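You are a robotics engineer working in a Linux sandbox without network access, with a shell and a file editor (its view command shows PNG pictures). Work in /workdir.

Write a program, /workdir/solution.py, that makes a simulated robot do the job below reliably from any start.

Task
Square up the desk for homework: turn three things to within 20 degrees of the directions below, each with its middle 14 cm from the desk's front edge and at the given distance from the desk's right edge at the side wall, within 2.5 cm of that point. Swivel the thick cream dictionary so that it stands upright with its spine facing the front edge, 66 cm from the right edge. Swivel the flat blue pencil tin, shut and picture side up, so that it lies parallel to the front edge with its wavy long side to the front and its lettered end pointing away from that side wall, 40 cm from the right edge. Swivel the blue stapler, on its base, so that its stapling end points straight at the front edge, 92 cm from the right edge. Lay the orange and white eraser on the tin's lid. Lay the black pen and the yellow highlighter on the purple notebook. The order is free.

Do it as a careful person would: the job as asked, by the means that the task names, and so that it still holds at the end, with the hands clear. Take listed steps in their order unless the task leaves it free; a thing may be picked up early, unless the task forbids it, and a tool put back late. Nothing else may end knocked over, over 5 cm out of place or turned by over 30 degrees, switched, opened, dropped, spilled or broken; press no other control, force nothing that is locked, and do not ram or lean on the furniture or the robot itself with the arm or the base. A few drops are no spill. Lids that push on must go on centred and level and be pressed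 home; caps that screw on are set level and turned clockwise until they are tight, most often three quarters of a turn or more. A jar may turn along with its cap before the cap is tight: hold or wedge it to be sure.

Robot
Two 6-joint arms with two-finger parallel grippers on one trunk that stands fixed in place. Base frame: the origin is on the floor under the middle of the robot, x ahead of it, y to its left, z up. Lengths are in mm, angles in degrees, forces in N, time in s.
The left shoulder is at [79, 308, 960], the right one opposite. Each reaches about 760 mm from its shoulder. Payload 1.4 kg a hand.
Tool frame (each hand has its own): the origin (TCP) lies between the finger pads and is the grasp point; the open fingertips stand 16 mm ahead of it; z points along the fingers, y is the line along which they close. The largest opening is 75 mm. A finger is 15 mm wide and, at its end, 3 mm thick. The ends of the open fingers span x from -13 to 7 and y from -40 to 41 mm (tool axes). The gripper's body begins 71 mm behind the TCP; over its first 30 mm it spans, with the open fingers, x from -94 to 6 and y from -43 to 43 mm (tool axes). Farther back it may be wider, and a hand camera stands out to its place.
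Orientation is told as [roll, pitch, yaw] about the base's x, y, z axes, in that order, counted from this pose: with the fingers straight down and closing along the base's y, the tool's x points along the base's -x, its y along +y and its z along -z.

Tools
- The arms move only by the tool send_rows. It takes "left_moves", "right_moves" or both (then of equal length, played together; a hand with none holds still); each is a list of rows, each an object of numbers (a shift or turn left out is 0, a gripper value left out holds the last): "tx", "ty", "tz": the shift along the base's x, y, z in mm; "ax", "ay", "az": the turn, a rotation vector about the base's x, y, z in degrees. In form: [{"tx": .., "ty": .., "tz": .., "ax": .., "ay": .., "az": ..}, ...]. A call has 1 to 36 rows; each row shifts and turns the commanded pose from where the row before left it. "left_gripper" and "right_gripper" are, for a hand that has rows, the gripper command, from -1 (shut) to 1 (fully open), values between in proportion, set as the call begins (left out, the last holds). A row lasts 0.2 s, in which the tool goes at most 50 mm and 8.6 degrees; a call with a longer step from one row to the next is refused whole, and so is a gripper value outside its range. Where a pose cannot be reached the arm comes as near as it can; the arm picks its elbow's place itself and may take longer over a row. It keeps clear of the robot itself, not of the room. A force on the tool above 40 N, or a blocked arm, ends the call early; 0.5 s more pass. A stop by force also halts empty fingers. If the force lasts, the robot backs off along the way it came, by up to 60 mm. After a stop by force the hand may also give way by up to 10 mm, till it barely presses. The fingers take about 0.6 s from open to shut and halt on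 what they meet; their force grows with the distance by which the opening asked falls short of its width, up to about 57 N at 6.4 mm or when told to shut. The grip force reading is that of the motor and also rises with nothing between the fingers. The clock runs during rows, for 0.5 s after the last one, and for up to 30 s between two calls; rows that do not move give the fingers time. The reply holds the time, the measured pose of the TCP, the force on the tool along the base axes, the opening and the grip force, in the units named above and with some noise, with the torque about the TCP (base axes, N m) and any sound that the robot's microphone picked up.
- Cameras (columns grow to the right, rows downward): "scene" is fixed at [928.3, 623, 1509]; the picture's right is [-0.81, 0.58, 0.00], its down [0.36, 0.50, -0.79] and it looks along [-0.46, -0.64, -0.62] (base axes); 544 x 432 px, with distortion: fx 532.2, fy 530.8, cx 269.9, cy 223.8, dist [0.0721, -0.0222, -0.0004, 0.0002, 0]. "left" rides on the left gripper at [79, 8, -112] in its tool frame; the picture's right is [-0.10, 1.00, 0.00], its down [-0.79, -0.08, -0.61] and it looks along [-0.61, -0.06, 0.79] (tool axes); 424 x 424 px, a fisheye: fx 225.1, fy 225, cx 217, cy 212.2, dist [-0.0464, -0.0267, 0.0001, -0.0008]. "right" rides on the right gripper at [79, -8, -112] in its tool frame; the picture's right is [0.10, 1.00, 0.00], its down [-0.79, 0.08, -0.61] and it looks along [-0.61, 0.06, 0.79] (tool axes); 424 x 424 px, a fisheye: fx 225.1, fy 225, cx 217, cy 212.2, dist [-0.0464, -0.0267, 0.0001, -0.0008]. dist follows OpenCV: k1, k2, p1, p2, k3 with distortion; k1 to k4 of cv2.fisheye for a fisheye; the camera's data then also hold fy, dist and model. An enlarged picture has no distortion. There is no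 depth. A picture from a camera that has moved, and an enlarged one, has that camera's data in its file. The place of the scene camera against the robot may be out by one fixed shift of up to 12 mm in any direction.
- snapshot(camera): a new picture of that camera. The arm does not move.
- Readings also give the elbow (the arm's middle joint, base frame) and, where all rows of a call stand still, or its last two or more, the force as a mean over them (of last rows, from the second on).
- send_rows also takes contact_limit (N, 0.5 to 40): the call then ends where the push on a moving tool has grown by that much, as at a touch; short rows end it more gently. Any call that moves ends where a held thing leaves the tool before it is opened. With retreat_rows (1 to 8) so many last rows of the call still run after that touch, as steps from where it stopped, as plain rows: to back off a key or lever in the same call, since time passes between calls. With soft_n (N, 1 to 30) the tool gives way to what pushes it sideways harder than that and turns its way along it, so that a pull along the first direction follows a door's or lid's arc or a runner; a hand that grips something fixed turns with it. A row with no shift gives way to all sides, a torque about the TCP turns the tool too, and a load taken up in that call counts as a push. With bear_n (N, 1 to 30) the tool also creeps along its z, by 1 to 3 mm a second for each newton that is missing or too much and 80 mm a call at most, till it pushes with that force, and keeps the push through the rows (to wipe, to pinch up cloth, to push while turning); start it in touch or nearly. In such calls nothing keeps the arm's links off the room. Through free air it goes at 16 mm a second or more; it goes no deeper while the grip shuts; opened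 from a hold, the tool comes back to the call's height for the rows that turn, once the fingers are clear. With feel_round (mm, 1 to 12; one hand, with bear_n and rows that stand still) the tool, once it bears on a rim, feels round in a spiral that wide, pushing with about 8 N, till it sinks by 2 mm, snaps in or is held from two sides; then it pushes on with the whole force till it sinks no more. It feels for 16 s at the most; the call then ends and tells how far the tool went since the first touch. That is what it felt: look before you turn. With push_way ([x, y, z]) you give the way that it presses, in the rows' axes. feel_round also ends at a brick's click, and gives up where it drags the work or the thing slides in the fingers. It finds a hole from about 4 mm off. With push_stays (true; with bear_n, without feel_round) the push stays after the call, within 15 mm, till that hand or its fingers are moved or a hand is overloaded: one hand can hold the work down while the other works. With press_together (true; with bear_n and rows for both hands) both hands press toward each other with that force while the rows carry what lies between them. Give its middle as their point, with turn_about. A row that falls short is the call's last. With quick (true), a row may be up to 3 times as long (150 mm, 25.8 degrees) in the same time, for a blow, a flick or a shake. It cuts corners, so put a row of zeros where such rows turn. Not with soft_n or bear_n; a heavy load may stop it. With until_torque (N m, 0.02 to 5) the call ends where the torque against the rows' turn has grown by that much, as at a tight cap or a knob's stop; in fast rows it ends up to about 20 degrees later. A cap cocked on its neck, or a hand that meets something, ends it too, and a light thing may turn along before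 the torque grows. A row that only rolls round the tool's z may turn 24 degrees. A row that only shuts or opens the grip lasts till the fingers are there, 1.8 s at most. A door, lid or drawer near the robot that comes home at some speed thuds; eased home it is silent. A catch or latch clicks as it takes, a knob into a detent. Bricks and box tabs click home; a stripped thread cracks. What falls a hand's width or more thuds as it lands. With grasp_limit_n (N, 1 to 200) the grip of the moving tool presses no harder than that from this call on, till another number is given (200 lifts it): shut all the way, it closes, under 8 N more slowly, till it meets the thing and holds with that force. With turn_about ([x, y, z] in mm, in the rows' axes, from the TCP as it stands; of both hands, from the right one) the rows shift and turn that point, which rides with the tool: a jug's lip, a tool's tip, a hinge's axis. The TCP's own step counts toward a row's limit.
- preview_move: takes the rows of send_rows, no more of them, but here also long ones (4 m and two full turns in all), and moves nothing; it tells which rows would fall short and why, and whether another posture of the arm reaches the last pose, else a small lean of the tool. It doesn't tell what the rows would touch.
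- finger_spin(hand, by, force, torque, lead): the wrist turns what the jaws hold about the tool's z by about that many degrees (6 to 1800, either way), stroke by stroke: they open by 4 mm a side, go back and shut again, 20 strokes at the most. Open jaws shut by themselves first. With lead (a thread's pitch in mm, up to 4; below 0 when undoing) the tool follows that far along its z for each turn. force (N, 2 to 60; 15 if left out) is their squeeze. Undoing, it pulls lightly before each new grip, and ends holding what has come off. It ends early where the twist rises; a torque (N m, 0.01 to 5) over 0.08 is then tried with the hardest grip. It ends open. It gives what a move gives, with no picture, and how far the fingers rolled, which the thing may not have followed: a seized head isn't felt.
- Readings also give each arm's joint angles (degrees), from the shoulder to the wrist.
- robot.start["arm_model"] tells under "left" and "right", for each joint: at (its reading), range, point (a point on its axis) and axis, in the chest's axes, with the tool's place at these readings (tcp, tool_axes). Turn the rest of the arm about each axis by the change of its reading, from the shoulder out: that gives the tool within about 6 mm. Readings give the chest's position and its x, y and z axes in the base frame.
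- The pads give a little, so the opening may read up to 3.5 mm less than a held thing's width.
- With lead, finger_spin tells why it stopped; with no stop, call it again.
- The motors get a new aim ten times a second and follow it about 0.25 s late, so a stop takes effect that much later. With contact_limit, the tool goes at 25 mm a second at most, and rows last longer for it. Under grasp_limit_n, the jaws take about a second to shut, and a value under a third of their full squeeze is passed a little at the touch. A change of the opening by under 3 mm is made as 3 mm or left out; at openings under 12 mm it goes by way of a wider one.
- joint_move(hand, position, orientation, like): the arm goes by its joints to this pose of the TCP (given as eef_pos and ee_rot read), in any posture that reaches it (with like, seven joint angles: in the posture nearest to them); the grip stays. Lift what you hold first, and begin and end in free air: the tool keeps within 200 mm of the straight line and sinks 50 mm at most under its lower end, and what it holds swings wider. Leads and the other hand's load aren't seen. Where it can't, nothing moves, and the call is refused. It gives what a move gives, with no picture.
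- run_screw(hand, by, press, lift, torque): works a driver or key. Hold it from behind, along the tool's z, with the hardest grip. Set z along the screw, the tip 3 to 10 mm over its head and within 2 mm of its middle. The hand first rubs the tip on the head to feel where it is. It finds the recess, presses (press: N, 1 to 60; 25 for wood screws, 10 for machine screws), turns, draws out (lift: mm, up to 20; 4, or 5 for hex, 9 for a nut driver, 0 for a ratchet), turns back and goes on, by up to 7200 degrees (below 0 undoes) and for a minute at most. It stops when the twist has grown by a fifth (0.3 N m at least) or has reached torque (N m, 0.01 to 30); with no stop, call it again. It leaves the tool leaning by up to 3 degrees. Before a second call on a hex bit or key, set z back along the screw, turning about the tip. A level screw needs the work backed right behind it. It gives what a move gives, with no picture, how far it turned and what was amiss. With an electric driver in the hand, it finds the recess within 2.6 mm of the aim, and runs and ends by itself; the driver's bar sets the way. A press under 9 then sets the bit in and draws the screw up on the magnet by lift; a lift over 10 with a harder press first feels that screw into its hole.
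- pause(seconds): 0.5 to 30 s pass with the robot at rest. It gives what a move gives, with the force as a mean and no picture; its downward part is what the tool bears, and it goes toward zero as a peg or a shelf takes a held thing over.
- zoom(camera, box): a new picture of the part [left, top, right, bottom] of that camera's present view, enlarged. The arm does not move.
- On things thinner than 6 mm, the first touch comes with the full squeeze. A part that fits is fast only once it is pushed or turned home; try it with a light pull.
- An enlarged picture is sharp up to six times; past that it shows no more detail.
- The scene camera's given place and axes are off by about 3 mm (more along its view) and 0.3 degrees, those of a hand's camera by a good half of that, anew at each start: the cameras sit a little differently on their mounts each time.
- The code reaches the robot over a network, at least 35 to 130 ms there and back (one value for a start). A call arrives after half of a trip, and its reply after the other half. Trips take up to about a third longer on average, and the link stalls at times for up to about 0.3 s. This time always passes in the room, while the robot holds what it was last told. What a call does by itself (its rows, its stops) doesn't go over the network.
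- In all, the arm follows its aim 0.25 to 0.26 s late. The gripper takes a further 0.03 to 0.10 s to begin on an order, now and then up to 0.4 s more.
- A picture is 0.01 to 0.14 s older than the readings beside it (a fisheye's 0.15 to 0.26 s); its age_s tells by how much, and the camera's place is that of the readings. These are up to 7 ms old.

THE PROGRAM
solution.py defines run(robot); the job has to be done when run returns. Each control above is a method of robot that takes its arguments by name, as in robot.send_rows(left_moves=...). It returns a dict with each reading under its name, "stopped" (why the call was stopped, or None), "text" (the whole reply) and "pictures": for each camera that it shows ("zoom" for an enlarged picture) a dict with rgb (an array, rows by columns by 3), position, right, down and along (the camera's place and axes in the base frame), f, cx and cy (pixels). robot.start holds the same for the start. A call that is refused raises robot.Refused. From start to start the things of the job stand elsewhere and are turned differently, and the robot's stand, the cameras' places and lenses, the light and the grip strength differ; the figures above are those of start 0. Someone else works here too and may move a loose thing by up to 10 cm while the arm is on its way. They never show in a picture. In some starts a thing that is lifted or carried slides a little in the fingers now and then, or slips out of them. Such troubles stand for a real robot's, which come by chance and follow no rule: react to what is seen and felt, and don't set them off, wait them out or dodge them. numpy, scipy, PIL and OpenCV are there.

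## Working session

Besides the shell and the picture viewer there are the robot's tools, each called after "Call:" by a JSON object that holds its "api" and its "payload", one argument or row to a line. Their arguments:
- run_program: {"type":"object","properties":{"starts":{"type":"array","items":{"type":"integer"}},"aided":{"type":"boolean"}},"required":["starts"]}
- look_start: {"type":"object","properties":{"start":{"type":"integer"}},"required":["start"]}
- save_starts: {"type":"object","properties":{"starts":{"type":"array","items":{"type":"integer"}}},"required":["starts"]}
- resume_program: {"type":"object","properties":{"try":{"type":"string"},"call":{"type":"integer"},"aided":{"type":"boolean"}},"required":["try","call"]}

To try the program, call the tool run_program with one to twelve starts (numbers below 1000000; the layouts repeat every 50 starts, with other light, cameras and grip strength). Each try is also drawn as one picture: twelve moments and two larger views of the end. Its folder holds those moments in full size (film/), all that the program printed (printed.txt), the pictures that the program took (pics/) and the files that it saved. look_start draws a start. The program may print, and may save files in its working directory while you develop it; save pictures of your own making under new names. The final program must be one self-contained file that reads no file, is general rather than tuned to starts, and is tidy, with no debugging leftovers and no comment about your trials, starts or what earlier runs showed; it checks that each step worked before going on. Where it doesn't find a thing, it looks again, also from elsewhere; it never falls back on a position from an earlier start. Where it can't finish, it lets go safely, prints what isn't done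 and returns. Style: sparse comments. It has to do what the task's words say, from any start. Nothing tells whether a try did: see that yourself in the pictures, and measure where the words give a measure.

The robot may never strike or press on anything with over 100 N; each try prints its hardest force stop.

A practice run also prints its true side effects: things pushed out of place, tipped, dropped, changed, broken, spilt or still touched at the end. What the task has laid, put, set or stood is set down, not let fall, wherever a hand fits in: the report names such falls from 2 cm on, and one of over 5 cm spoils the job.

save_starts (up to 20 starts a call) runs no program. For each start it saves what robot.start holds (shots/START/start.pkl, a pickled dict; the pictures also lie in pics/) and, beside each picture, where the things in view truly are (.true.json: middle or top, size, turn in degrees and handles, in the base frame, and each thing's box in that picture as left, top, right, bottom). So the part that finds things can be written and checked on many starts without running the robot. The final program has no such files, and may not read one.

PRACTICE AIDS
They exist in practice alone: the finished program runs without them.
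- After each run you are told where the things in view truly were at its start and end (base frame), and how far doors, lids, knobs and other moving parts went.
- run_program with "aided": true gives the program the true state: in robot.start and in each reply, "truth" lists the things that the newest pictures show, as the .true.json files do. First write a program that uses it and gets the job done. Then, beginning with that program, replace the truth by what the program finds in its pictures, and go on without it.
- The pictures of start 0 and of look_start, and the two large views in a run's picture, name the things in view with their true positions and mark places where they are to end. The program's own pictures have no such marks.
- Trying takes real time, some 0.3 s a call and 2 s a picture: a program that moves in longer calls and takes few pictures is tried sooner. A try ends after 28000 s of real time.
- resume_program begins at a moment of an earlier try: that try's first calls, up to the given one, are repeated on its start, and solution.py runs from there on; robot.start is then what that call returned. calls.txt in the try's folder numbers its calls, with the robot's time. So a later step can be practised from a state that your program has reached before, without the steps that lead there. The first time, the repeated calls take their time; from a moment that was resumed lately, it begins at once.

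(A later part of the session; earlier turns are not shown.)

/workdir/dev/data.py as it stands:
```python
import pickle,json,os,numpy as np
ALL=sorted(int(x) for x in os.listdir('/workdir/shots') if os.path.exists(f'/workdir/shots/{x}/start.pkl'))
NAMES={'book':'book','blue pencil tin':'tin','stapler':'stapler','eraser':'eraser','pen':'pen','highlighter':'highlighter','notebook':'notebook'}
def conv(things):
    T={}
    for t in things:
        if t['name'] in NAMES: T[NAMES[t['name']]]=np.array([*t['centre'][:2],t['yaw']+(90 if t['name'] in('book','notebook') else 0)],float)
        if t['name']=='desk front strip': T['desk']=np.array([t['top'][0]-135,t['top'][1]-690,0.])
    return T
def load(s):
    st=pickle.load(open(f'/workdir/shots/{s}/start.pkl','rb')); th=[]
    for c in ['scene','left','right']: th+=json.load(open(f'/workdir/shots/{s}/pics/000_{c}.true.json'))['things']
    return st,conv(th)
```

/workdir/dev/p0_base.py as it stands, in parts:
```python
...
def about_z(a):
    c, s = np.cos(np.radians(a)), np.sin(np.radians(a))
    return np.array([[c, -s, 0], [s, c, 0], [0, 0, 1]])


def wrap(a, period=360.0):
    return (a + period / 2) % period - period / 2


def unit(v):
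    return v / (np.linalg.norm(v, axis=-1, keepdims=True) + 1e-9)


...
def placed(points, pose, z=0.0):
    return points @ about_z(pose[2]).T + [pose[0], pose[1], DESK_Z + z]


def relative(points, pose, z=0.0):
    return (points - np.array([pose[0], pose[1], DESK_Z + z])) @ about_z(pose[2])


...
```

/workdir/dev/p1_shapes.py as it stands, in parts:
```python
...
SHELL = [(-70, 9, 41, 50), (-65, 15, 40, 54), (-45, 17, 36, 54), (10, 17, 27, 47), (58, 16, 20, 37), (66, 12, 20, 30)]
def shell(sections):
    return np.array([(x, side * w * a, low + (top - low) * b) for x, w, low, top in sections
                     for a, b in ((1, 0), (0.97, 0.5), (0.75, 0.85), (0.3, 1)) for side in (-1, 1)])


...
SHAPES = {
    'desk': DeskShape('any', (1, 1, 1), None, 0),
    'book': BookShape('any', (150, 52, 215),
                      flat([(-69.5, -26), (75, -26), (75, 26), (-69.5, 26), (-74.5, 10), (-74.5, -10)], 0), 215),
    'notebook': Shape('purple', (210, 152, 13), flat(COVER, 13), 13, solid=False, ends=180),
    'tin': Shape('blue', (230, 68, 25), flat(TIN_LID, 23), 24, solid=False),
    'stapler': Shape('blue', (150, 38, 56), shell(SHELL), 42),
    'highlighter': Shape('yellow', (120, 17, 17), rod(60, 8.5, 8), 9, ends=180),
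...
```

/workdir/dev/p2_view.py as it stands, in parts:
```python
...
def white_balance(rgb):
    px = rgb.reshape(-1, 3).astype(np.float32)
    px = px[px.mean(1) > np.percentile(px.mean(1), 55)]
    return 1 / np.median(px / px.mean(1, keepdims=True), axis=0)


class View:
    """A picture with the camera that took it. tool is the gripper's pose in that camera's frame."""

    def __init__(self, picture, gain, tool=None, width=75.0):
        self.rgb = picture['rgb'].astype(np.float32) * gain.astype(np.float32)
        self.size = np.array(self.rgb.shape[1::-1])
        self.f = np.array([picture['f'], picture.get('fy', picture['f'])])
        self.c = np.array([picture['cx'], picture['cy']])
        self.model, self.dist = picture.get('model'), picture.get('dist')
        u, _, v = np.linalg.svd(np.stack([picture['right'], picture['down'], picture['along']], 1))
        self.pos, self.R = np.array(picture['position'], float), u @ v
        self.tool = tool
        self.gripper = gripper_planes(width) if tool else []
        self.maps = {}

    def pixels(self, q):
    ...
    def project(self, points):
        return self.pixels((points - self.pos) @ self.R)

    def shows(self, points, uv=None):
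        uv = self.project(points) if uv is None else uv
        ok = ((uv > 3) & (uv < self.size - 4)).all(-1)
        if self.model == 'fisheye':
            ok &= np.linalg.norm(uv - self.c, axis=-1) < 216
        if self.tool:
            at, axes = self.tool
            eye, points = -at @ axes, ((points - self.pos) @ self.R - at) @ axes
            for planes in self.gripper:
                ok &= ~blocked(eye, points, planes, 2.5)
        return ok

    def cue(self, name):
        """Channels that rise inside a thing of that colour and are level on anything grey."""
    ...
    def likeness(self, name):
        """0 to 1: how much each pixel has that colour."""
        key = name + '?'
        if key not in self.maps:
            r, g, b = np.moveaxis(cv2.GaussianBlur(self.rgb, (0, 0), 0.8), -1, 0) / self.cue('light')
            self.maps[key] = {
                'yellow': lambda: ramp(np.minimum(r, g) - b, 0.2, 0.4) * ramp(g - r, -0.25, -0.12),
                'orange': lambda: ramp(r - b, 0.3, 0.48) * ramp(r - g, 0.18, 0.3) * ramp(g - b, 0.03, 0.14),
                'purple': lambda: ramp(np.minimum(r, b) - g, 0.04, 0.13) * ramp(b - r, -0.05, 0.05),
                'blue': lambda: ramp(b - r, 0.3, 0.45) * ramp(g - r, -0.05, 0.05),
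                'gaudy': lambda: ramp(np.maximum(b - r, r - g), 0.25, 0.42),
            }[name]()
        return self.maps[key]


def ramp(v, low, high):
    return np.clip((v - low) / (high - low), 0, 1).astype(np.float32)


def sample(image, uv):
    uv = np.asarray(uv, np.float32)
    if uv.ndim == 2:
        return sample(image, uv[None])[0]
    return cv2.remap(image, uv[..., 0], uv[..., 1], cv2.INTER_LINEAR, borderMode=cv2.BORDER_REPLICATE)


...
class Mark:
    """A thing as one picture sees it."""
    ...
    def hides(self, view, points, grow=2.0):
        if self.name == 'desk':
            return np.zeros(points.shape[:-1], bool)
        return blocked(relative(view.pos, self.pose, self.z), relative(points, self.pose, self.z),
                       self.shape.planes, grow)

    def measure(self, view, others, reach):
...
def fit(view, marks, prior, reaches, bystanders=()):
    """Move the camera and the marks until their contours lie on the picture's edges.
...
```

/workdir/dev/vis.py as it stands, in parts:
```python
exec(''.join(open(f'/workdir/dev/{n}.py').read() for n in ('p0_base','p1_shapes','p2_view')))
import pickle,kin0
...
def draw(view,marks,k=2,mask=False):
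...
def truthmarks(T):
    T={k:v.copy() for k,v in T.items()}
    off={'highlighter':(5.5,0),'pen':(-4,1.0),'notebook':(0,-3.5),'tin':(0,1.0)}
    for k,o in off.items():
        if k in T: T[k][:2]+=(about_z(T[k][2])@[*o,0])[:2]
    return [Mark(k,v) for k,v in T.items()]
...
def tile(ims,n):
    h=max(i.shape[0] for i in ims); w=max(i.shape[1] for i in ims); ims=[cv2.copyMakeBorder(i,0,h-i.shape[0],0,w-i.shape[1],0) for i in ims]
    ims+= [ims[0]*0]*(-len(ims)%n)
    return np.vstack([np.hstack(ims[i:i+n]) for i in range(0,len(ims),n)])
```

```bash
cd /workdir/dev; python3 - <<'E'
s=open('p1_shapes.py').read()
a=s.index("SHELL = "); b=s.index("\n",a)
s=s[:a]+"SHELL = [(-69.6, 7.5, 47, 51), (-63, 15.3, 43, 55), (-30, 17.6, 41, 59), (10, 17, 35, 52), (64, 16.4, 27, 43.6),\n         (70, 10, 31, 39.6)]"+s[b:]
s=s.replace("(150, 38, 56), shell(SHELL), 42)","(150, 38, 59), shell(SHELL), 44)")
open('p1_shapes.py','w').write(s)
s=open('p2_view.py').read()
s=s.replace("""        self.maps = {}
""","""        self.screens = np.zeros((0, 4))
        self.maps = {}
""",1)
s=s.replace("""        if self.tool:
            at, axes""","""        if len(self.screens):
            rays, to = unit(points - self.pos), self.screens[:, :3] - self.pos
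            far = np.linalg.norm(to, axis=1)
            ok &= (rays @ to.T < np.sqrt(np.maximum(far ** 2 - self.screens[:, 3] ** 2, 0))).all(-1)
        if self.tool:
            at, axes""")
s=s.replace("""                'gaudy': lambda""","""                'cream': lambda: ramp(r + g - 2 * b, 0.08, 0.2) * ramp(b - g, -0.4, -0.3) * ramp(g - r, -0.25, -0.15),
                'gaudy': lambda""")
s=s.replace('"""A picture with the camera that took it. tool is the gripper\'s pose in that camera\'s frame."""','"""A picture with its camera. tool: the gripper\'s pose in that camera\'s frame; screens: balls that hide things."""')
open('p2_view.py','w').write(s)
E
cat > p3_find.py <<'E'


# ---------------------------------------------------------------- finding things

def rectify(view, area, z, res, marks=(), grow=3.0):
    """Pixel and visibility of each point of a level grid; rows run along x, columns along y."""
    x, y = np.meshgrid(np.arange(area[0], area[1], res), np.arange(area[2], area[3], res), indexing='ij')
    points = np.stack([x, y, np.full(x.shape, DESK_Z + z)], -1)
    uv = view.project(points)
    ok = view.shows(points, uv)
    for m in marks:
        ok &= ~m.hides(view, points, grow)
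    return uv, ok


def peaks(score, count, floor, apart):
    score, found = score.copy(), []
    while len(found) < count and score.max() > floor:
        i, j = np.unravel_index(score.argmax(), score.shape)
        found.append((i, j))
        score[max(0, i - apart):i + apart + 1, max(0, j - apart):j + apart + 1] = floor
    return found


def guesses(view, name, area, z, marks):
    """Poses at which the picture has a patch of the thing's colour and outline."""
    shape = SHAPES[name]
    res = 2.0 if shape.size[1] < 30 else 4.0
    uv, ok = rectify(view, area, z + shape.level, res, marks, 7.0 if name == 'pen' else 2.0)
    if ok.sum() < 50:
        return []
    if name == 'pen':
        light = sample(view.cue('light'), uv)
        like = ramp(1 - light / cv2.morphologyEx(light, cv2.MORPH_CLOSE, np.ones((13, 13))), 0.12, 0.35)
    elif name == 'book':
        like = sample(view.likeness('cream'), uv) * sample(view.cue('light'), uv)
        top = np.sort(like[ok])[-min(150, ok.sum())] + 1
        like = ramp(like, 0.65 * top, 0.9 * top)
    else:
        like = sample(view.likeness('gaudy' if name == 'tin' else shape.cue), uv)
    outline = shape.skin[:, :2]
    if shape.solid:
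        outline = cv2.convexHull(outline.astype(np.float32))[:, 0]
    half = int((np.abs(outline).max() + 25) / res)
    hit, spill = ((2 * like - 0.8) * ok).astype(np.float32), (like * ok).astype(np.float32)
    scores = []
    yaws = np.arange(0, 360 if name == 'eraser' else 180, 12 if name == 'eraser' else 5)
    for yaw in yaws:
        inside = np.zeros((2 * half + 1,) * 2, np.uint8)
        corners = (outline @ about_z(yaw)[:2, :2].T / res + half)[:, ::-1]
        cv2.fillPoly(inside, [np.round(corners * 16).astype(np.int32)], 1, shift=4)
        ring = cv2.dilate(inside, np.ones((9, 9))) - cv2.dilate(inside, np.ones((3, 3)))
        scores.append(cv2.filter2D(hit, -1, inside / inside.sum(), borderType=cv2.BORDER_CONSTANT)
                      - cv2.filter2D(spill, -1, ring / ring.sum(), borderType=cv2.BORDER_CONSTANT))
    scores = np.array(scores)
    best = scores.max(0)
    return [np.array([area[0] + i * res, area[2] + j * res, yaws[scores[:, i, j].argmax()]])
            for i, j in peaks(best, 4, max(0.15, 0.4 * best.max()), int(20 / res))]


def patch(view, mark, others, x, y, z):
    """Colours and visibility on a grid of points in the thing's own frame."""
    points = placed(np.stack(np.meshgrid(x, y, z, indexing='ij'), -1).reshape(-1, 3).astype(float), mark.pose, mark.z)
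    uv = view.project(points)
    ok = view.shows(points, uv)
    for other in others:
        if other.name != mark.name and other.z + other.shape.size[2] > mark.z + min(z) + 3:
            ok &= ~other.hides(view, points)
    return sample(view.rgb, uv), ok


def facing(view, mark, others):
    """Evidence that the thing points the way its pose says; negative if it is end for end."""
    if mark.name == 'tin':
        total = 0.0
        for side in (1, -1):
            rgb, ok = patch(view, mark, others, side * np.linspace(0, 80, 17), side * np.linspace(-27, -12, 5), [24])
            turquoise = ramp((rgb[:, 1] - rgb[:, 0]) / (rgb.max(1) + 12), 0.05, 0.2)
            total += side * np.mean((2 * turquoise - 1) * ok)
        return total
    if mark.name == 'book':
        eye = relative(view.pos, mark.pose)
        side = np.sign(eye[1])
        squareness = (abs(eye[1]) - 26) / np.linalg.norm(eye - [0, 0, 130])
        rgb, ok = patch(view, mark, others, np.linspace(-45, 45, 31), [26 * side], np.arange(80, 190, 2.0))
        if squareness < 0.15 or ok.mean() < 0.6:
            return 0.0
        light = rgb.mean(1).reshape(31, -1)
        paper = cv2.morphologyEx(light, cv2.MORPH_CLOSE, np.ones((1, 15)))
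        ink = np.percentile((1 - light / (paper + 5)).ravel()[ok], 93)
        return -side * (2 * ramp(ink, 0.1, 0.22) - 1) * min(1.0, 3 * squareness)
    if mark.name == 'eraser':
        ends = [patch(view, mark, others, np.linspace(x, x + 14, 5), [-4, 0, 4], [12]) for x in (12, -50)]
        (white, seen), (beyond, seen_beyond) = ends
        return float(np.clip(3 * np.log((white.min(1).mean() + 9) / (beyond.min(1).mean() + 9)), -1, 1)
                     * seen.mean() * seen_beyond.mean())
    if mark.name == 'stapler':
        rgb, ok = patch(view, mark, others, np.linspace(-72, 72, 25), [-15, 0, 15], [6])
        colour = (rgb[:, 2] - rgb[:, 0]) / (rgb.max(1) + 12)
        bare = ramp(rgb.max(1) / rgb.max(), 0.55, 0.7) * ramp(-colour, -0.4, -0.3)
        return -float(np.mean(bare * ok)) * 3
    return 0.0


def spot(view, name, area, z, marks):
    """The best match for a thing in this part of the picture, or None."""
    best, best_score = None, 0.0
    pos, R = view.pos, view.R
    for pose in guesses(view, name, area, z, marks):
        scale = view.f[0] / np.linalg.norm(placed(np.zeros(3), pose) - view.pos)
        reaches = [max(3, int(r * scale)) for r in (14, 8, 4, 2)]
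        for flip in (0, 180)[:1 if name == 'eraser' else SHAPES[name].ends // 180]:
            mark = Mark(name, pose + [0, 0, flip], z)
            fit(view, [mark], np.diag([1e-4] * 6 + [10, 10, 6]) ** 2, reaches, marks)
            view.pos, view.R = pos, R
            if mark.count < 10 or mark.seen < 0.3 or mark.support < 0.55:
                continue
            score = mark.support * (1 + mark.seen) + 0.25 * facing(view, mark, marks)
            if score > best_score:
                best, best_score = mark, score
    return best


def desk_guesses(view):
    """Poses of the desk's front right corner, the likeliest first."""
    res, area = 2.0, (150, 900, -850, 550)
    uv, ok = rectify(view, area, 0, res)
    log = np.log(sample(view.rgb, uv) + 12)
    plain = ok & ~cv2.dilate((np.ptp(log, axis=-1) > 0.4).astype(np.uint8), np.ones((9, 9))).astype(bool)
    fronts = []
    for yaw in np.arange(-6, 6.1, 0.5):
        M = cv2.getRotationMatrix2D((-area[2] / res, -area[0] / res), yaw, 1)
        image, valid = (cv2.warpAffine(a.astype(np.float32), M, ok.shape[::-1]) for a in (log, plain))
        valid = cv2.erode(valid, np.ones((7, 7))) > 0.99
        smooth = cv2.blur(image, (15, 2))
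        step = ramp(np.linalg.norm(np.roll(smooth, -2, 0) - np.roll(smooth, 1, 0), axis=-1), 0.04, 0.12) * valid
        cover = step[:, 150:].sum(1) / np.maximum(valid[:, 150:].sum(1), 250)
        fronts.append((cover[:200], yaw, M, image, valid, step))
    cover = np.array([f[0] for f in fronts])
    lines = peaks(cover, 3, 0.7 * cover.max(), 12)
    poses = []
    for k, i in sorted(lines, key=lambda line: -line[1]):
        _, yaw, M, image, valid, step = fronts[k]
        smooth = cv2.blur(image[i + 5:i + 160], (1, 15))
        ridge = np.maximum(np.linalg.norm(np.roll(smooth, -1, 1) - np.roll(smooth, 1, 1), axis=-1),
                           np.linalg.norm(np.roll(smooth, -2, 1) + np.roll(smooth, 2, 1) - 2 * smooth, axis=-1) / 2)
        seen = valid[i + 5:i + 160]
        side = (ramp(ridge, 0.025, 0.08) * seen).sum(0) / np.maximum(seen.sum(0), 60)
        edge = np.convolve(step[i - 1:i + 2].max(0), np.r_[np.ones(30), -np.ones(30)] / 30, 'same')
        for _, j in peaks((side + 0.4 * edge)[None, 35:300], 2, 0.0, 8):
            col, row = cv2.invertAffineTransform(M) @ [j + 35, i, 1]
            poses.append(np.array([area[0] + row * res, area[2] + col * res, -yaw]))
    return poses
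E
sed -i "s/('p0_base','p1_shapes','p2_view')/('p0_base','p1_shapes','p2_view','p3_find')/" vis.py
cat > t5.py <<'E'
from vis import *
import time,sys
cams=pickle.load(open('scenecams.pkl','rb')); bad=[]; E={}
for s in ALL:
    st,T=load(s); pic=st['pictures']['scene']; v=View(pic,white_balance(pic['rgb'])); v.pos,v.R=cams[s]; TM={m.name:m for m in truthmarks(T)}
    t0=time.time(); g=desk_guesses(v); msg=''
    e=g[0]-T['desk']; E.setdefault('desk',[]).append(e)
    if np.abs(e).max()>5: msg+=f' desk {[(a-T["desk"]).round().tolist() for a in g]}'
    d=T['desk']; area=(d[0]-10,d[0]+360,d[1]-10,d[1]+1200); M=[]
    for n in ('book','notebook','tin','stapler','highlighter','eraser','pen'):
        m=spot(v,n,area,0,M)
        if m is None: TM[n].measure(v,list(TM.values()),4); msg+=f' {n} none(seen {TM[n].seen:.2f} sup {TM[n].support:.2f})'; continue
        M.append(m); e=m.pose-TM[n].pose; e[2]=wrap(e[2],m.shape.ends)
        f=facing(v,m,M)
        if np.abs(e).max()>5 or m.support<.65: msg+=f' {n} {e} sup {m.support:.2f} seen {m.seen:.2f} f {f:.2f}'
        else: E.setdefault(n,[]).append(np.r_[e,f,m.support])
    if msg: print(s,msg); bad.append(draw(v,M,1))
print(time.time()-t0)
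for n,e in E.items(): print(n,np.mean(e,0).round(2).tolist(),np.std(e,0).round(2).tolist(),np.min(e,0)[3:].round(2).tolist())
cv2.imwrite('../v/m.png',tile(bad[:9],3))
E
python3 t5.py
```

```text
Traceback (most recent call last):
  File "/workdir/dev/t5.py", line 6, in <module>
    t0=time.time(); g=desk_guesses(v); msg=''
                      ~~~~~~~~~~~~^^^
  File "<string>", line 508, in desk_guesses
ValueError: zero-size array to reduction operation maximum which has no identity
```

```bash
cd /workdir/dev && ls -la . && wc -l *.py && cat p0_base.py p1_shapes.py
```

```text
total 136
drwxr-xr-x 2 agent agent  4096 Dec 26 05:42 .
drwxr-xr-x 8 agent agent  4096 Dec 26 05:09 ..
-rw-r--r-- 1 agent agent  1682 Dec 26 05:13 cam0.py
-rw-r--r-- 1 agent agent  2335 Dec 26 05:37 collect.py
-rw-r--r-- 1 agent agent   811 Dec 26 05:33 data.py
-rw-r--r-- 1 agent agent  1674 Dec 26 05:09 kin0.py
-rw-r--r-- 1 agent agent  2437 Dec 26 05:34 p0_base.py
-rw-r--r-- 1 agent agent  4044 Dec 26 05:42 p1_shapes.py
-rw-r--r-- 1 agent agent  9859 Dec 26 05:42 p2_view.py
-rw-r--r-- 1 agent agent  7907 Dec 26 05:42 p3_find.py
-rw-r--r-- 1 agent agent 46365 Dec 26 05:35 poses.pkl
-rw-r--r-- 1 agent agent 11294 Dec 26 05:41 scenecams.pkl
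-rw-r--r-- 1 agent agent  1041 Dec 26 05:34 t1.py
-rw-r--r-- 1 agent agent  1736 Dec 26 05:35 t2.py
-rw-r--r-- 1 agent agent   770 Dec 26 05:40 t3.py
-rw-r--r-- 1 agent agent  3088 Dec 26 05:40 t4.py
-rw-r--r-- 1 agent agent  1254 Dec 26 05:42 t5.py
-rw-r--r-- 1 agent agent  1399 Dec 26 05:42 vis.py
   29 cam0.py
   38 collect.py
   13 data.py
   32 kin0.py
   79 p0_base.py
   82 p1_shapes.py
  198 p2_view.py
  153 p3_find.py
   16 t1.py
   26 t2.py
   16 t3.py
   34 t4.py
   20 t5.py
   26 vis.py
  762 total
"""Square up the desk: swivel the dictionary, tin and stapler into place and lay the small things on top."""
import cv2
import numpy as np
from scipy.spatial import ConvexHull
from scipy.spatial.transform import Rotation

DESK_Z = 780.0
UP = np.array([0.0, 0.0, 1.0])
DOWN = np.diag([-1.0, 1.0, -1.0])


# ---------------------------------------------------------------- geometry

def turn(v):
    return cv2.Rodrigues(np.radians(np.asarray(v, float)))[0]


def turn_of(R):
    return Rotation.from_matrix(R).as_rotvec(degrees=True)


def about_z(a):
    c, s = np.cos(np.radians(a)), np.sin(np.radians(a))
    return np.array([[c, -s, 0], [s, c, 0], [0, 0, 1]])


def wrap(a, period=360.0):
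    return (a + period / 2) % period - period / 2


def unit(v):
    return v / (np.linalg.norm(v, axis=-1, keepdims=True) + 1e-9)


def box(x0, x1, y0, y1, z0, z1):
    return np.array([(x, y, z) for x in (x0, x1) for y in (y0, y1) for z in (z0, z1)], float)


def rod(half, radius, sides):
    a = (np.arange(sides) + 0.5) * 2 * np.pi / sides
    r = radius / np.cos(np.pi / sides)
    return np.array([(x, r * np.sin(t), radius - r * np.cos(t)) for x in (-half, half) for t in a])


def flat(outline, z):
    return np.c_[np.array(outline, float), np.full(len(outline), float(z))]


def placed(points, pose, z=0.0):
    return points @ about_z(pose[2]).T + [pose[0], pose[1], DESK_Z + z]


def relative(points, pose, z=0.0):
    return (points - np.array([pose[0], pose[1], DESK_Z + z])) @ about_z(pose[2])


def faces(points):
    return np.unique(ConvexHull(points).equations.round(4), axis=0)


def along_edges(starts, ends, step):
    """Points about step apart on the given segments, with their directions."""
    length = np.linalg.norm(ends - starts, axis=1)
    total = np.cumsum(length)
    n = max(2, int(total[-1] / step))
    s = (np.arange(n) + 0.5) * total[-1] / n
    i = np.searchsorted(total, s)
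    way = unit(ends - starts)[i]
    return ends[i] - way * (total[i] - s)[:, None], way


def blocked(eye, points, planes, grow=0.0):
    """Which of the lines from eye to the points pass through a convex body."""
    n, room = planes[:, :3], grow - planes[:, 3] - planes[:, :3] @ eye
    rate = (points - eye) @ n.T
    t = room / np.where(np.abs(rate) < 1e-9, 1e-9, rate)
    enter = np.where(rate < 0, t, 0.0).max(-1)
    leave = np.where(rate >= 0, t, 1.0).min(-1)
    return np.maximum(enter, 0.0) < np.minimum(leave, 1.0)


# ---------------------------------------------------------------- what things look like
# Each shape has its middle at the origin, its length along x and its foot at z = 0.
# The dictionary's spine, the tin's lettering and the stapler's mouth are at -x.

TIN_LID = [(-115, -12), (-112, -20), (-105, -26), (-98, -28.5), (-87, -30), (-76, -30), (-64, -27.3), (-53, -26.7),
           (-42, -28), (-18, -34), (-10, -34), (15, -31.3), (51, -32.5), (71, -30.5), (86, -27.3), (93, -23.5),
           (103, -11), (112, 4), (115, 14), (112.5, 23), (106, 29.5), (99, 32), (76, 34), (-82, 34), (-92, 30.7),
           (-98, 26.5), (-106, 13.5), (-113, -3)]
COVER = [(-105, -71), (-102, -74), (102, -74), (105, -71), (105, 71), (102, 74), (-102, 74), (-105, 71)]
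# Sections of the stapler's blue shell: x, half width, lower edge, crown.
SHELL = [(-69.6, 7.5, 47, 51), (-63, 15.3, 43, 55), (-30, 17.6, 41, 59), (10, 17, 35, 52), (64, 16.4, 27, 43.6),
         (70, 10, 31, 39.6)]


def shell(sections):
    return np.array([(x, side * w * a, low + (top - low) * b) for x, w, low, top in sections
                     for a, b in ((1, 0), (0.97, 0.5), (0.75, 0.85), (0.3, 1)) for side in (-1, 1)])


class Shape:
    def __init__(self, cue, size, skin, level, solid=True, ends=360):
        self.cue, self.size, self.skin, self.level, self.solid, self.ends = cue, size, skin, level, solid, ends
        self.body = box(-size[0] / 2, size[0] / 2, -size[1] / 2, size[1] / 2, 0, size[2])
        self.planes = faces(self.body)

    def contour(self, eye, step):
        """Points and directions (anticlockwise from above) of the coloured part's rim, as seen from eye."""
        ring = self.skin
        if self.solid:
            drop = np.maximum(eye[2] - ring[:, 2:], 1.0)
            ring = ring[cv2.convexHull(((ring[:, :2] - eye[:2]) / drop).astype(np.float32), returnPoints=False)[:, 0]]
        return along_edges(ring, np.roll(ring, -1, 0), step)


class EraserShape(Shape):
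    def contour(self, eye, step):
        points, ways = super().contour(eye, step)
        free = (points[:, 0] < 5) | (points[:, 2] > 11)
        return points[free], ways[free]


class BookShape(Shape):
    def contour(self, eye, step):
        low, top = self.skin, self.skin + UP * self.size[2]
        side = np.roll(low, -1, 0) - low
        seen = np.einsum('ij,ij->i', np.cross(side, UP), eye - low) > 0
        rim = seen | (eye[2] > top[0, 2])
        upright = seen != np.roll(seen, 1)
        upright |= seen & (np.abs(low[:, 1]) > 25)
        starts = np.r_[low[seen], top[rim], low[upright]]
        ends = np.r_[(low + side)[seen], (top + side)[rim], top[upright]]
        return along_edges(starts, ends, step * 1.5)


class DeskShape(Shape):
    def contour(self, eye, step):
        starts, ends = [(0, 1300, 0), (0, 0, 0)], [(0, 0, 0), (330, 0, 0)]
        return along_edges(np.array(starts, float), np.array(ends, float), step * 1.5)


SHAPES = {
    'desk': DeskShape('any', (1, 1, 1), None, 0),
    'book': BookShape('any', (150, 52, 215),
                      flat([(-69.5, -26), (75, -26), (75, 26), (-69.5, 26), (-74.5, 10), (-74.5, -10)], 0), 215),
    'notebook': Shape('purple', (210, 152, 13), flat(COVER, 13), 13, solid=False, ends=180),
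    'tin': Shape('blue', (230, 68, 25), flat(TIN_LID, 23), 24, solid=False),
    'stapler': Shape('blue', (150, 38, 59), shell(SHELL), 44),
    'highlighter': Shape('yellow', (120, 17, 17), rod(60, 8.5, 8), 9, ends=180),
    'eraser': EraserShape('orange', (62, 22, 12), box(-31, 7, -11.2, 11.2, 0, 12.2), 9),
    'pen': Shape('dark', (142, 11, 10), rod(58, 5, 12), 5, ends=180),
}

# The gripper in its tool frame. A finger is given outward from its pad.
FINGER = np.array([(-4, 0, 17), (3, 0, 17), (-4, 4, 17), (3, 4, 17), (7, 0, 0), (2, 0, -58), (2, 31, -58),
                   (-50, 0, -70), (-50, 38, -70), (-20, 0, 0)], float)
PALM = box(-94, 3, -66, 66, -200, -60)


def gripper_planes(width):
    return [faces((FINGER + [0, width / 2, 0]) * [1, side, 1]) for side in (-1, 1)] + [faces(PALM)]
```

```bash
cd /workdir/dev && cat p2_view.py p3_find.py
```

```text
# ---------------------------------------------------------------- pictures

def white_balance(rgb):
    px = rgb.reshape(-1, 3).astype(np.float32)
    px = px[px.mean(1) > np.percentile(px.mean(1), 55)]
    return 1 / np.median(px / px.mean(1, keepdims=True), axis=0)


class View:
    """A picture with its camera. tool: the gripper's pose in that camera's frame; screens: balls that hide things."""

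    def __init__(self, picture, gain, tool=None, width=75.0):
        self.rgb = picture['rgb'].astype(np.float32) * gain.astype(np.float32)
        self.size = np.array(self.rgb.shape[1::-1])
        self.f = np.array([picture['f'], picture.get('fy', picture['f'])])
        self.c = np.array([picture['cx'], picture['cy']])
        self.model, self.dist = picture.get('model'), picture.get('dist')
        u, _, v = np.linalg.svd(np.stack([picture['right'], picture['down'], picture['along']], 1))
        self.pos, self.R = np.array(picture['position'], float), u @ v
        self.tool = tool
        self.gripper = gripper_planes(width) if tool else []
        self.screens = np.zeros((0, 4))
        self.maps = {}

    def pixels(self, q):
        if self.model == 'fisheye':
            r = np.hypot(q[..., 0], q[..., 1]) + 1e-9
            t = np.minimum(np.arctan2(r, q[..., 2]), 1.3)
            n = q[..., :2] * (t * np.polyval([*self.dist[::-1], 1], t * t) / r)[..., None]
        else:
            n = q[..., :2] / np.maximum(q[..., 2:], 1.0)
            if self.model:
                k1, k2, p1, p2, k3 = self.dist
                x, y = n[..., 0], n[..., 1]
                r2 = np.minimum(x * x + y * y, 1.5)
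                n = n * np.polyval([k3, k2, k1, 1], r2)[..., None] + np.stack(
                    [2 * p1 * x * y + p2 * (r2 + 2 * x * x), p1 * (r2 + 2 * y * y) + 2 * p2 * x * y], -1)
        return n * self.f + self.c

    def project(self, points):
        return self.pixels((points - self.pos) @ self.R)

    def shows(self, points, uv=None):
        uv = self.project(points) if uv is None else uv
        ok = ((uv > 3) & (uv < self.size - 4)).all(-1)
        if self.model == 'fisheye':
            ok &= np.linalg.norm(uv - self.c, axis=-1) < 216
        if len(self.screens):
            rays, to = unit(points - self.pos), self.screens[:, :3] - self.pos
            far = np.linalg.norm(to, axis=1)
            ok &= (rays @ to.T < np.sqrt(np.maximum(far ** 2 - self.screens[:, 3] ** 2, 0))).all(-1)
        if self.tool:
            at, axes = self.tool
            eye, points = -at @ axes, ((points - self.pos) @ self.R - at) @ axes
            for planes in self.gripper:
                ok &= ~blocked(eye, points, planes, 2.5)
        return ok

    def cue(self, name):
        """Channels that rise inside a thing of that colour and are level on anything grey."""
        if name not in self.maps:
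            r, g, b = np.moveaxis(cv2.GaussianBlur(self.rgb, (0, 0), 0.7), -1, 0)
            self.maps[name] = {
                'light': lambda: np.maximum(np.maximum(r, g), b) + 12,
                'yellow': lambda: np.minimum(r, g) - b,
                'orange': lambda: r - (g + b) / 2,
                'purple': lambda: (r + b) / 2 - g,
                'blue': lambda: np.maximum(b - r, 0.7 * (r - g)),
                'dark': lambda: -self.cue('light'),
                'any': lambda: np.stack([(r + g + b) / 3, r + g - 2 * b], -1),
            }[name]()
        return self.maps[name]

    def likeness(self, name):
        """0 to 1: how much each pixel has that colour."""
        key = name + '?'
        if key not in self.maps:
            r, g, b = np.moveaxis(cv2.GaussianBlur(self.rgb, (0, 0), 0.8), -1, 0) / self.cue('light')
            self.maps[key] = {
                'yellow': lambda: ramp(np.minimum(r, g) - b, 0.2, 0.4) * ramp(g - r, -0.25, -0.12),
                'orange': lambda: ramp(r - b, 0.3, 0.48) * ramp(r - g, 0.18, 0.3) * ramp(g - b, 0.03, 0.14),
                'purple': lambda: ramp(np.minimum(r, b) - g, 0.04, 0.13) * ramp(b - r, -0.05, 0.05),
                'blue': lambda: ramp(b - r, 0.3, 0.45) * ramp(g - r, -0.05, 0.05),
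                'cream': lambda: ramp(r + g - 2 * b, 0.08, 0.2) * ramp(b - g, -0.4, -0.3) * ramp(g - r, -0.25, -0.15),
                'gaudy': lambda: ramp(np.maximum(b - r, r - g), 0.25, 0.42),
            }[name]()
        return self.maps[key]


def ramp(v, low, high):
    return np.clip((v - low) / (high - low), 0, 1).astype(np.float32)


def sample(image, uv):
    uv = np.asarray(uv, np.float32)
    if uv.ndim == 2:
        return sample(image, uv[None])[0]
    return cv2.remap(image, uv[..., 0], uv[..., 1], cv2.INTER_LINEAR, borderMode=cv2.BORDER_REPLICATE)


def find_edges(view, cue, uv, normals, reach):
    """How far along each normal the picture's edge lies, and how distinct it is (0 to 1)."""
    t = np.arange(-reach - 2, reach + 3, dtype=float)
    tangents = normals[:, ::-1] * [1, -1]
    line = uv[:, None] + t[None, :, None] * normals[:, None]
    image = view.cue(cue)
    profile = sum(sample(image, line + k * tangents[:, None]) for k in (-1.3, 0, 1.3)) / 3
    light = sample(view.cue('light'), line)
    light = np.maximum(light[:, :-2], light[:, 2:])
    fall = profile[:, :-2] - profile[:, 2:]
    fall = np.linalg.norm(fall, axis=-1) * 1.8 if cue == 'any' else np.maximum(fall, 0)
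    strength = fall / light
    mid = fall[:, 1:-1]
    score = np.where((mid >= fall[:, :-2]) & (mid >= fall[:, 2:]), np.sqrt(strength[:, 1:-1]), 0)
    if reach > 4 and cue not in ('any', 'dark'):
        like = sample(view.likeness('gaudy' if cue == 'blue' else cue), np.concatenate(
            [line[:, 2:-2] + k * normals[:, None] for k in (-2.5, 3, 7)]))
        inside, outside, beyond = np.split(like, 3)
        score = score * (0.1 + inside) * (1.1 - np.maximum(outside, beyond))
    score = score * np.exp(-(t[2:-2] / reach) ** 2)
    rows, i = np.arange(len(uv)), score.argmax(1)
    a, b, c = (fall[rows, i + k] for k in range(3))
    offset = t[i + 2] + np.clip((a - c) / np.minimum(2 * (a - 2 * b + c), -1e-6), -0.6, 0.6)
    return offset, ramp(strength[rows, i + 1], 0.035, 0.11) * (score[rows, i] > 0)


class Mark:
    """A thing as one picture sees it."""

    def __init__(self, name, pose, z=0.0):
        self.name, self.shape, self.pose, self.z = name, SHAPES[name], np.array(pose, float), z
        self.count, self.seen, self.support = 0, 0.0, 0.0

    def hides(self, view, points, grow=2.0):
        if self.name == 'desk':
            return np.zeros(points.shape[:-1], bool)
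        return blocked(relative(view.pos, self.pose, self.z), relative(points, self.pose, self.z),
                       self.shape.planes, grow)

    def measure(self, view, others, reach):
        eye = relative(view.pos, self.pose, self.z)
        points, ways = self.shape.contour(eye, 2.0)
        world = placed(points, self.pose, self.z)
        uv = view.project(world)
        run = np.cumsum(np.minimum(np.linalg.norm(np.diff(uv, axis=0, prepend=uv[:1]), axis=1), 4.0)) // 4
        keep = np.diff(run, prepend=-1) > 0
        points, ways, world, uv = points[keep], ways[keep], world[keep], uv[keep]
        ok = view.shows(world, uv)
        for other in others:
            if other is not self and (other.z + other.shape.size[2] > self.z + self.shape.level + 1):
                ok &= ~other.hides(view, world)
        self.count, self.seen, self.support = int(ok.sum()), ok.mean(), 0.0
        if self.count < 6:
            return None
        step = view.project(placed(points + ways, self.pose, self.z))[ok] - uv[ok]
        normals = unit(step)[:, ::-1] * [-1, 1]
        offset, weight = find_edges(view, self.shape.cue, uv[ok], normals, reach)
        self.support = float(np.mean(weight * np.exp(-(offset / 2.2) ** 2)))
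        return points[ok], uv[ok] + offset[:, None] * normals, normals, weight


def fit(view, marks, prior, reaches, bystanders=()):
    """Move the camera and the marks until their contours lie on the picture's edges.
    The unknowns are the camera's shift and turn, then x, y and yaw of each mark; prior is their covariance.
    Returns their change and their new covariance."""
    pos, R, poses = view.pos, view.R, [m.pose.copy() for m in marks]
    stiffness = np.linalg.inv(prior)
    x, H = np.zeros(len(prior)), stiffness
    for reach in reaches:
        found = [m.measure(view, [*marks, *bystanders], reach) for m in marks]
        for scale in (0.6, 0.35, 0.25):
            H, g = stiffness.copy(), -stiffness @ x
            for k, (m, edges) in enumerate(zip(marks, found)):
                if edges is None:
                    continue
                points, target, normals, weight = edges
                world = placed(points, m.pose, m.z)
                uv = view.project(world)
                slope = np.stack([((view.project(world + 0.1 * e) - uv) * normals).sum(1) * 10 for e in np.eye(3)], 1)
                spin = np.radians(np.cross(world - view.pos, slope))
                swivel = np.radians(np.cross(world - [*m.pose[:2], 0], slope))[:, 2:]
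                J = np.c_[-slope, -spin, slope[:, :2], swivel]
                miss = ((target - uv) * normals).sum(1)
                noise = 0.6 ** 2 + (0.5 * np.linalg.norm(slope, axis=1)) ** 2
                w = weight / (1 + miss ** 2 / (noise + (scale * reach) ** 2)) ** 2
                w = w / (noise + (0.15 * reach) ** 2) / (1 + len(w) / 40)
                i = np.r_[0:6, 6 + 3 * k:9 + 3 * k]
                H[np.ix_(i, i)] += (J.T * w) @ J
                g[i] += J.T @ (w * miss)
            x = x + np.linalg.solve(H, g)
            view.pos, view.R = pos + x[:3], turn(x[3:6]) @ R
            for k, m in enumerate(marks):
                m.pose = poses[k] + x[6 + 3 * k:9 + 3 * k]
    for m in marks:
        m.measure(view, [*marks, *bystanders], 4)
    return x, np.linalg.inv(H)


# ---------------------------------------------------------------- finding things

def rectify(view, area, z, res, marks=(), grow=3.0):
    """Pixel and visibility of each point of a level grid; rows run along x, columns along y."""
    x, y = np.meshgrid(np.arange(area[0], area[1], res), np.arange(area[2], area[3], res), indexing='ij')
    points = np.stack([x, y, np.full(x.shape, DESK_Z + z)], -1)
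    uv = view.project(points)
    ok = view.shows(points, uv)
    for m in marks:
        ok &= ~m.hides(view, points, grow)
    return uv, ok


def peaks(score, count, floor, apart):
    score, found = score.copy(), []
    while len(found) < count and score.max() > floor:
        i, j = np.unravel_index(score.argmax(), score.shape)
        found.append((i, j))
        score[max(0, i - apart):i + apart + 1, max(0, j - apart):j + apart + 1] = floor
    return found


def guesses(view, name, area, z, marks):
    """Poses at which the picture has a patch of the thing's colour and outline."""
    shape = SHAPES[name]
    res = 2.0 if shape.size[1] < 30 else 4.0
    uv, ok = rectify(view, area, z + shape.level, res, marks, 7.0 if name == 'pen' else 2.0)
    if ok.sum() < 50:
        return []
    if name == 'pen':
        light = sample(view.cue('light'), uv)
        like = ramp(1 - light / cv2.morphologyEx(light, cv2.MORPH_CLOSE, np.ones((13, 13))), 0.12, 0.35)
    elif name == 'book':
        like = sample(view.likeness('cream'), uv) * sample(view.cue('light'), uv)
        top = np.sort(like[ok])[-min(150, ok.sum())] + 1
        like = ramp(like, 0.65 * top, 0.9 * top)
    else:
        like = sample(view.likeness('gaudy' if name == 'tin' else shape.cue), uv)
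    outline = shape.skin[:, :2]
    if shape.solid:
        outline = cv2.convexHull(outline.astype(np.float32))[:, 0]
    half = int((np.abs(outline).max() + 25) / res)
    hit, spill = ((2 * like - 0.8) * ok).astype(np.float32), (like * ok).astype(np.float32)
    scores = []
    yaws = np.arange(0, 360 if name == 'eraser' else 180, 12 if name == 'eraser' else 5)
    for yaw in yaws:
        inside = np.zeros((2 * half + 1,) * 2, np.uint8)
        corners = (outline @ about_z(yaw)[:2, :2].T / res + half)[:, ::-1]
        cv2.fillPoly(inside, [np.round(corners * 16).astype(np.int32)], 1, shift=4)
        ring = cv2.dilate(inside, np.ones((9, 9))) - cv2.dilate(inside, np.ones((3, 3)))
        scores.append(cv2.filter2D(hit, -1, inside / inside.sum(), borderType=cv2.BORDER_CONSTANT)
                      - cv2.filter2D(spill, -1, ring / ring.sum(), borderType=cv2.BORDER_CONSTANT))
    scores = np.array(scores)
    best = scores.max(0)
    return [np.array([area[0] + i * res, area[2] + j * res, yaws[scores[:, i, j].argmax()]])
            for i, j in peaks(best, 4, max(0.15, 0.4 * best.max()), int(20 / res))]


def patch(view, mark, others, x, y, z):
    """Colours and visibility on a grid of points in the thing's own frame."""
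    points = placed(np.stack(np.meshgrid(x, y, z, indexing='ij'), -1).reshape(-1, 3).astype(float), mark.pose, mark.z)
    uv = view.project(points)
    ok = view.shows(points, uv)
    for other in others:
        if other.name != mark.name and other.z + other.shape.size[2] > mark.z + min(z) + 3:
            ok &= ~other.hides(view, points)
    return sample(view.rgb, uv), ok


def facing(view, mark, others):
    """Evidence that the thing points the way its pose says; negative if it is end for end."""
    if mark.name == 'tin':
        total = 0.0
        for side in (1, -1):
            rgb, ok = patch(view, mark, others, side * np.linspace(0, 80, 17), side * np.linspace(-27, -12, 5), [24])
            turquoise = ramp((rgb[:, 1] - rgb[:, 0]) / (rgb.max(1) + 12), 0.05, 0.2)
            total += side * np.mean((2 * turquoise - 1) * ok)
        return total
    if mark.name == 'book':
        eye = relative(view.pos, mark.pose)
        side = np.sign(eye[1])
        squareness = (abs(eye[1]) - 26) / np.linalg.norm(eye - [0, 0, 130])
        rgb, ok = patch(view, mark, others, np.linspace(-45, 45, 31), [26 * side], np.arange(80, 190, 2.0))
        if squareness < 0.15 or ok.mean() < 0.6:
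            return 0.0
        light = rgb.mean(1).reshape(31, -1)
        paper = cv2.morphologyEx(light, cv2.MORPH_CLOSE, np.ones((1, 15)))
        ink = np.percentile((1 - light / (paper + 5)).ravel()[ok], 93)
        return -side * (2 * ramp(ink, 0.1, 0.22) - 1) * min(1.0, 3 * squareness)
    if mark.name == 'eraser':
        ends = [patch(view, mark, others, np.linspace(x, x + 14, 5), [-4, 0, 4], [12]) for x in (12, -50)]
        (white, seen), (beyond, seen_beyond) = ends
        return float(np.clip(3 * np.log((white.min(1).mean() + 9) / (beyond.min(1).mean() + 9)), -1, 1)
                     * seen.mean() * seen_beyond.mean())
    if mark.name == 'stapler':
        rgb, ok = patch(view, mark, others, np.linspace(-72, 72, 25), [-15, 0, 15], [6])
        colour = (rgb[:, 2] - rgb[:, 0]) / (rgb.max(1) + 12)
        bare = ramp(rgb.max(1) / rgb.max(), 0.55, 0.7) * ramp(-colour, -0.4, -0.3)
        return -float(np.mean(bare * ok)) * 3
    return 0.0


def spot(view, name, area, z, marks):
    """The best match for a thing in this part of the picture, or None."""
    best, best_score = None, 0.0
    pos, R = view.pos, view.R
    for pose in guesses(view, name, area, z, marks):
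        scale = view.f[0] / np.linalg.norm(placed(np.zeros(3), pose) - view.pos)
        reaches = [max(3, int(r * scale)) for r in (14, 8, 4, 2)]
        for flip in (0, 180)[:1 if name == 'eraser' else SHAPES[name].ends // 180]:
            mark = Mark(name, pose + [0, 0, flip], z)
            fit(view, [mark], np.diag([1e-4] * 6 + [10, 10, 6]) ** 2, reaches, marks)
            view.pos, view.R = pos, R
            if mark.count < 10 or mark.seen < 0.3 or mark.support < 0.55:
                continue
            score = mark.support * (1 + mark.seen) + 0.25 * facing(view, mark, marks)
            if score > best_score:
                best, best_score = mark, score
    return best


def desk_guesses(view):
    """Poses of the desk's front right corner, the likeliest first."""
    res, area = 2.0, (150, 900, -850, 550)
    uv, ok = rectify(view, area, 0, res)
    log = np.log(sample(view.rgb, uv) + 12)
    plain = ok & ~cv2.dilate((np.ptp(log, axis=-1) > 0.4).astype(np.uint8), np.ones((9, 9))).astype(bool)
    fronts = []
    for yaw in np.arange(-6, 6.1, 0.5):
        M = cv2.getRotationMatrix2D((-area[2] / res, -area[0] / res), yaw, 1)
        image, valid = (cv2.warpAffine(a.astype(np.float32), M, ok.shape[::-1]) for a in (log, plain))
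        valid = cv2.erode(valid, np.ones((7, 7))) > 0.99
        smooth = cv2.blur(image, (15, 2))
        step = ramp(np.linalg.norm(np.roll(smooth, -2, 0) - np.roll(smooth, 1, 0), axis=-1), 0.04, 0.12) * valid
        cover = step[:, 150:].sum(1) / np.maximum(valid[:, 150:].sum(1), 250)
        fronts.append((cover[:200], yaw, M, image, valid, step))
    cover = np.array([f[0] for f in fronts])
    lines = peaks(cover, 3, 0.7 * cover.max(), 12)
    poses = []
    for k, i in sorted(lines, key=lambda line: -line[1]):
        _, yaw, M, image, valid, step = fronts[k]
        smooth = cv2.blur(image[i + 5:i + 160], (1, 15))
        ridge = np.maximum(np.linalg.norm(np.roll(smooth, -1, 1) - np.roll(smooth, 1, 1), axis=-1),
                           np.linalg.norm(np.roll(smooth, -2, 1) + np.roll(smooth, 2, 1) - 2 * smooth, axis=-1) / 2)
        seen = valid[i + 5:i + 160]
        side = (ramp(ridge, 0.025, 0.08) * seen).sum(0) / np.maximum(seen.sum(0), 60)
        edge = np.convolve(step[i - 1:i + 2].max(0), np.r_[np.ones(30), -np.ones(30)] / 30, 'same')
        for _, j in peaks((side + 0.4 * edge)[None, 35:300], 2, 0.0, 8):
            col, row = cv2.invertAffineTransform(M) @ [j + 35, i, 1]
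            poses.append(np.array([area[0] + row * res, area[2] + col * res, -yaw]))
    return poses
```

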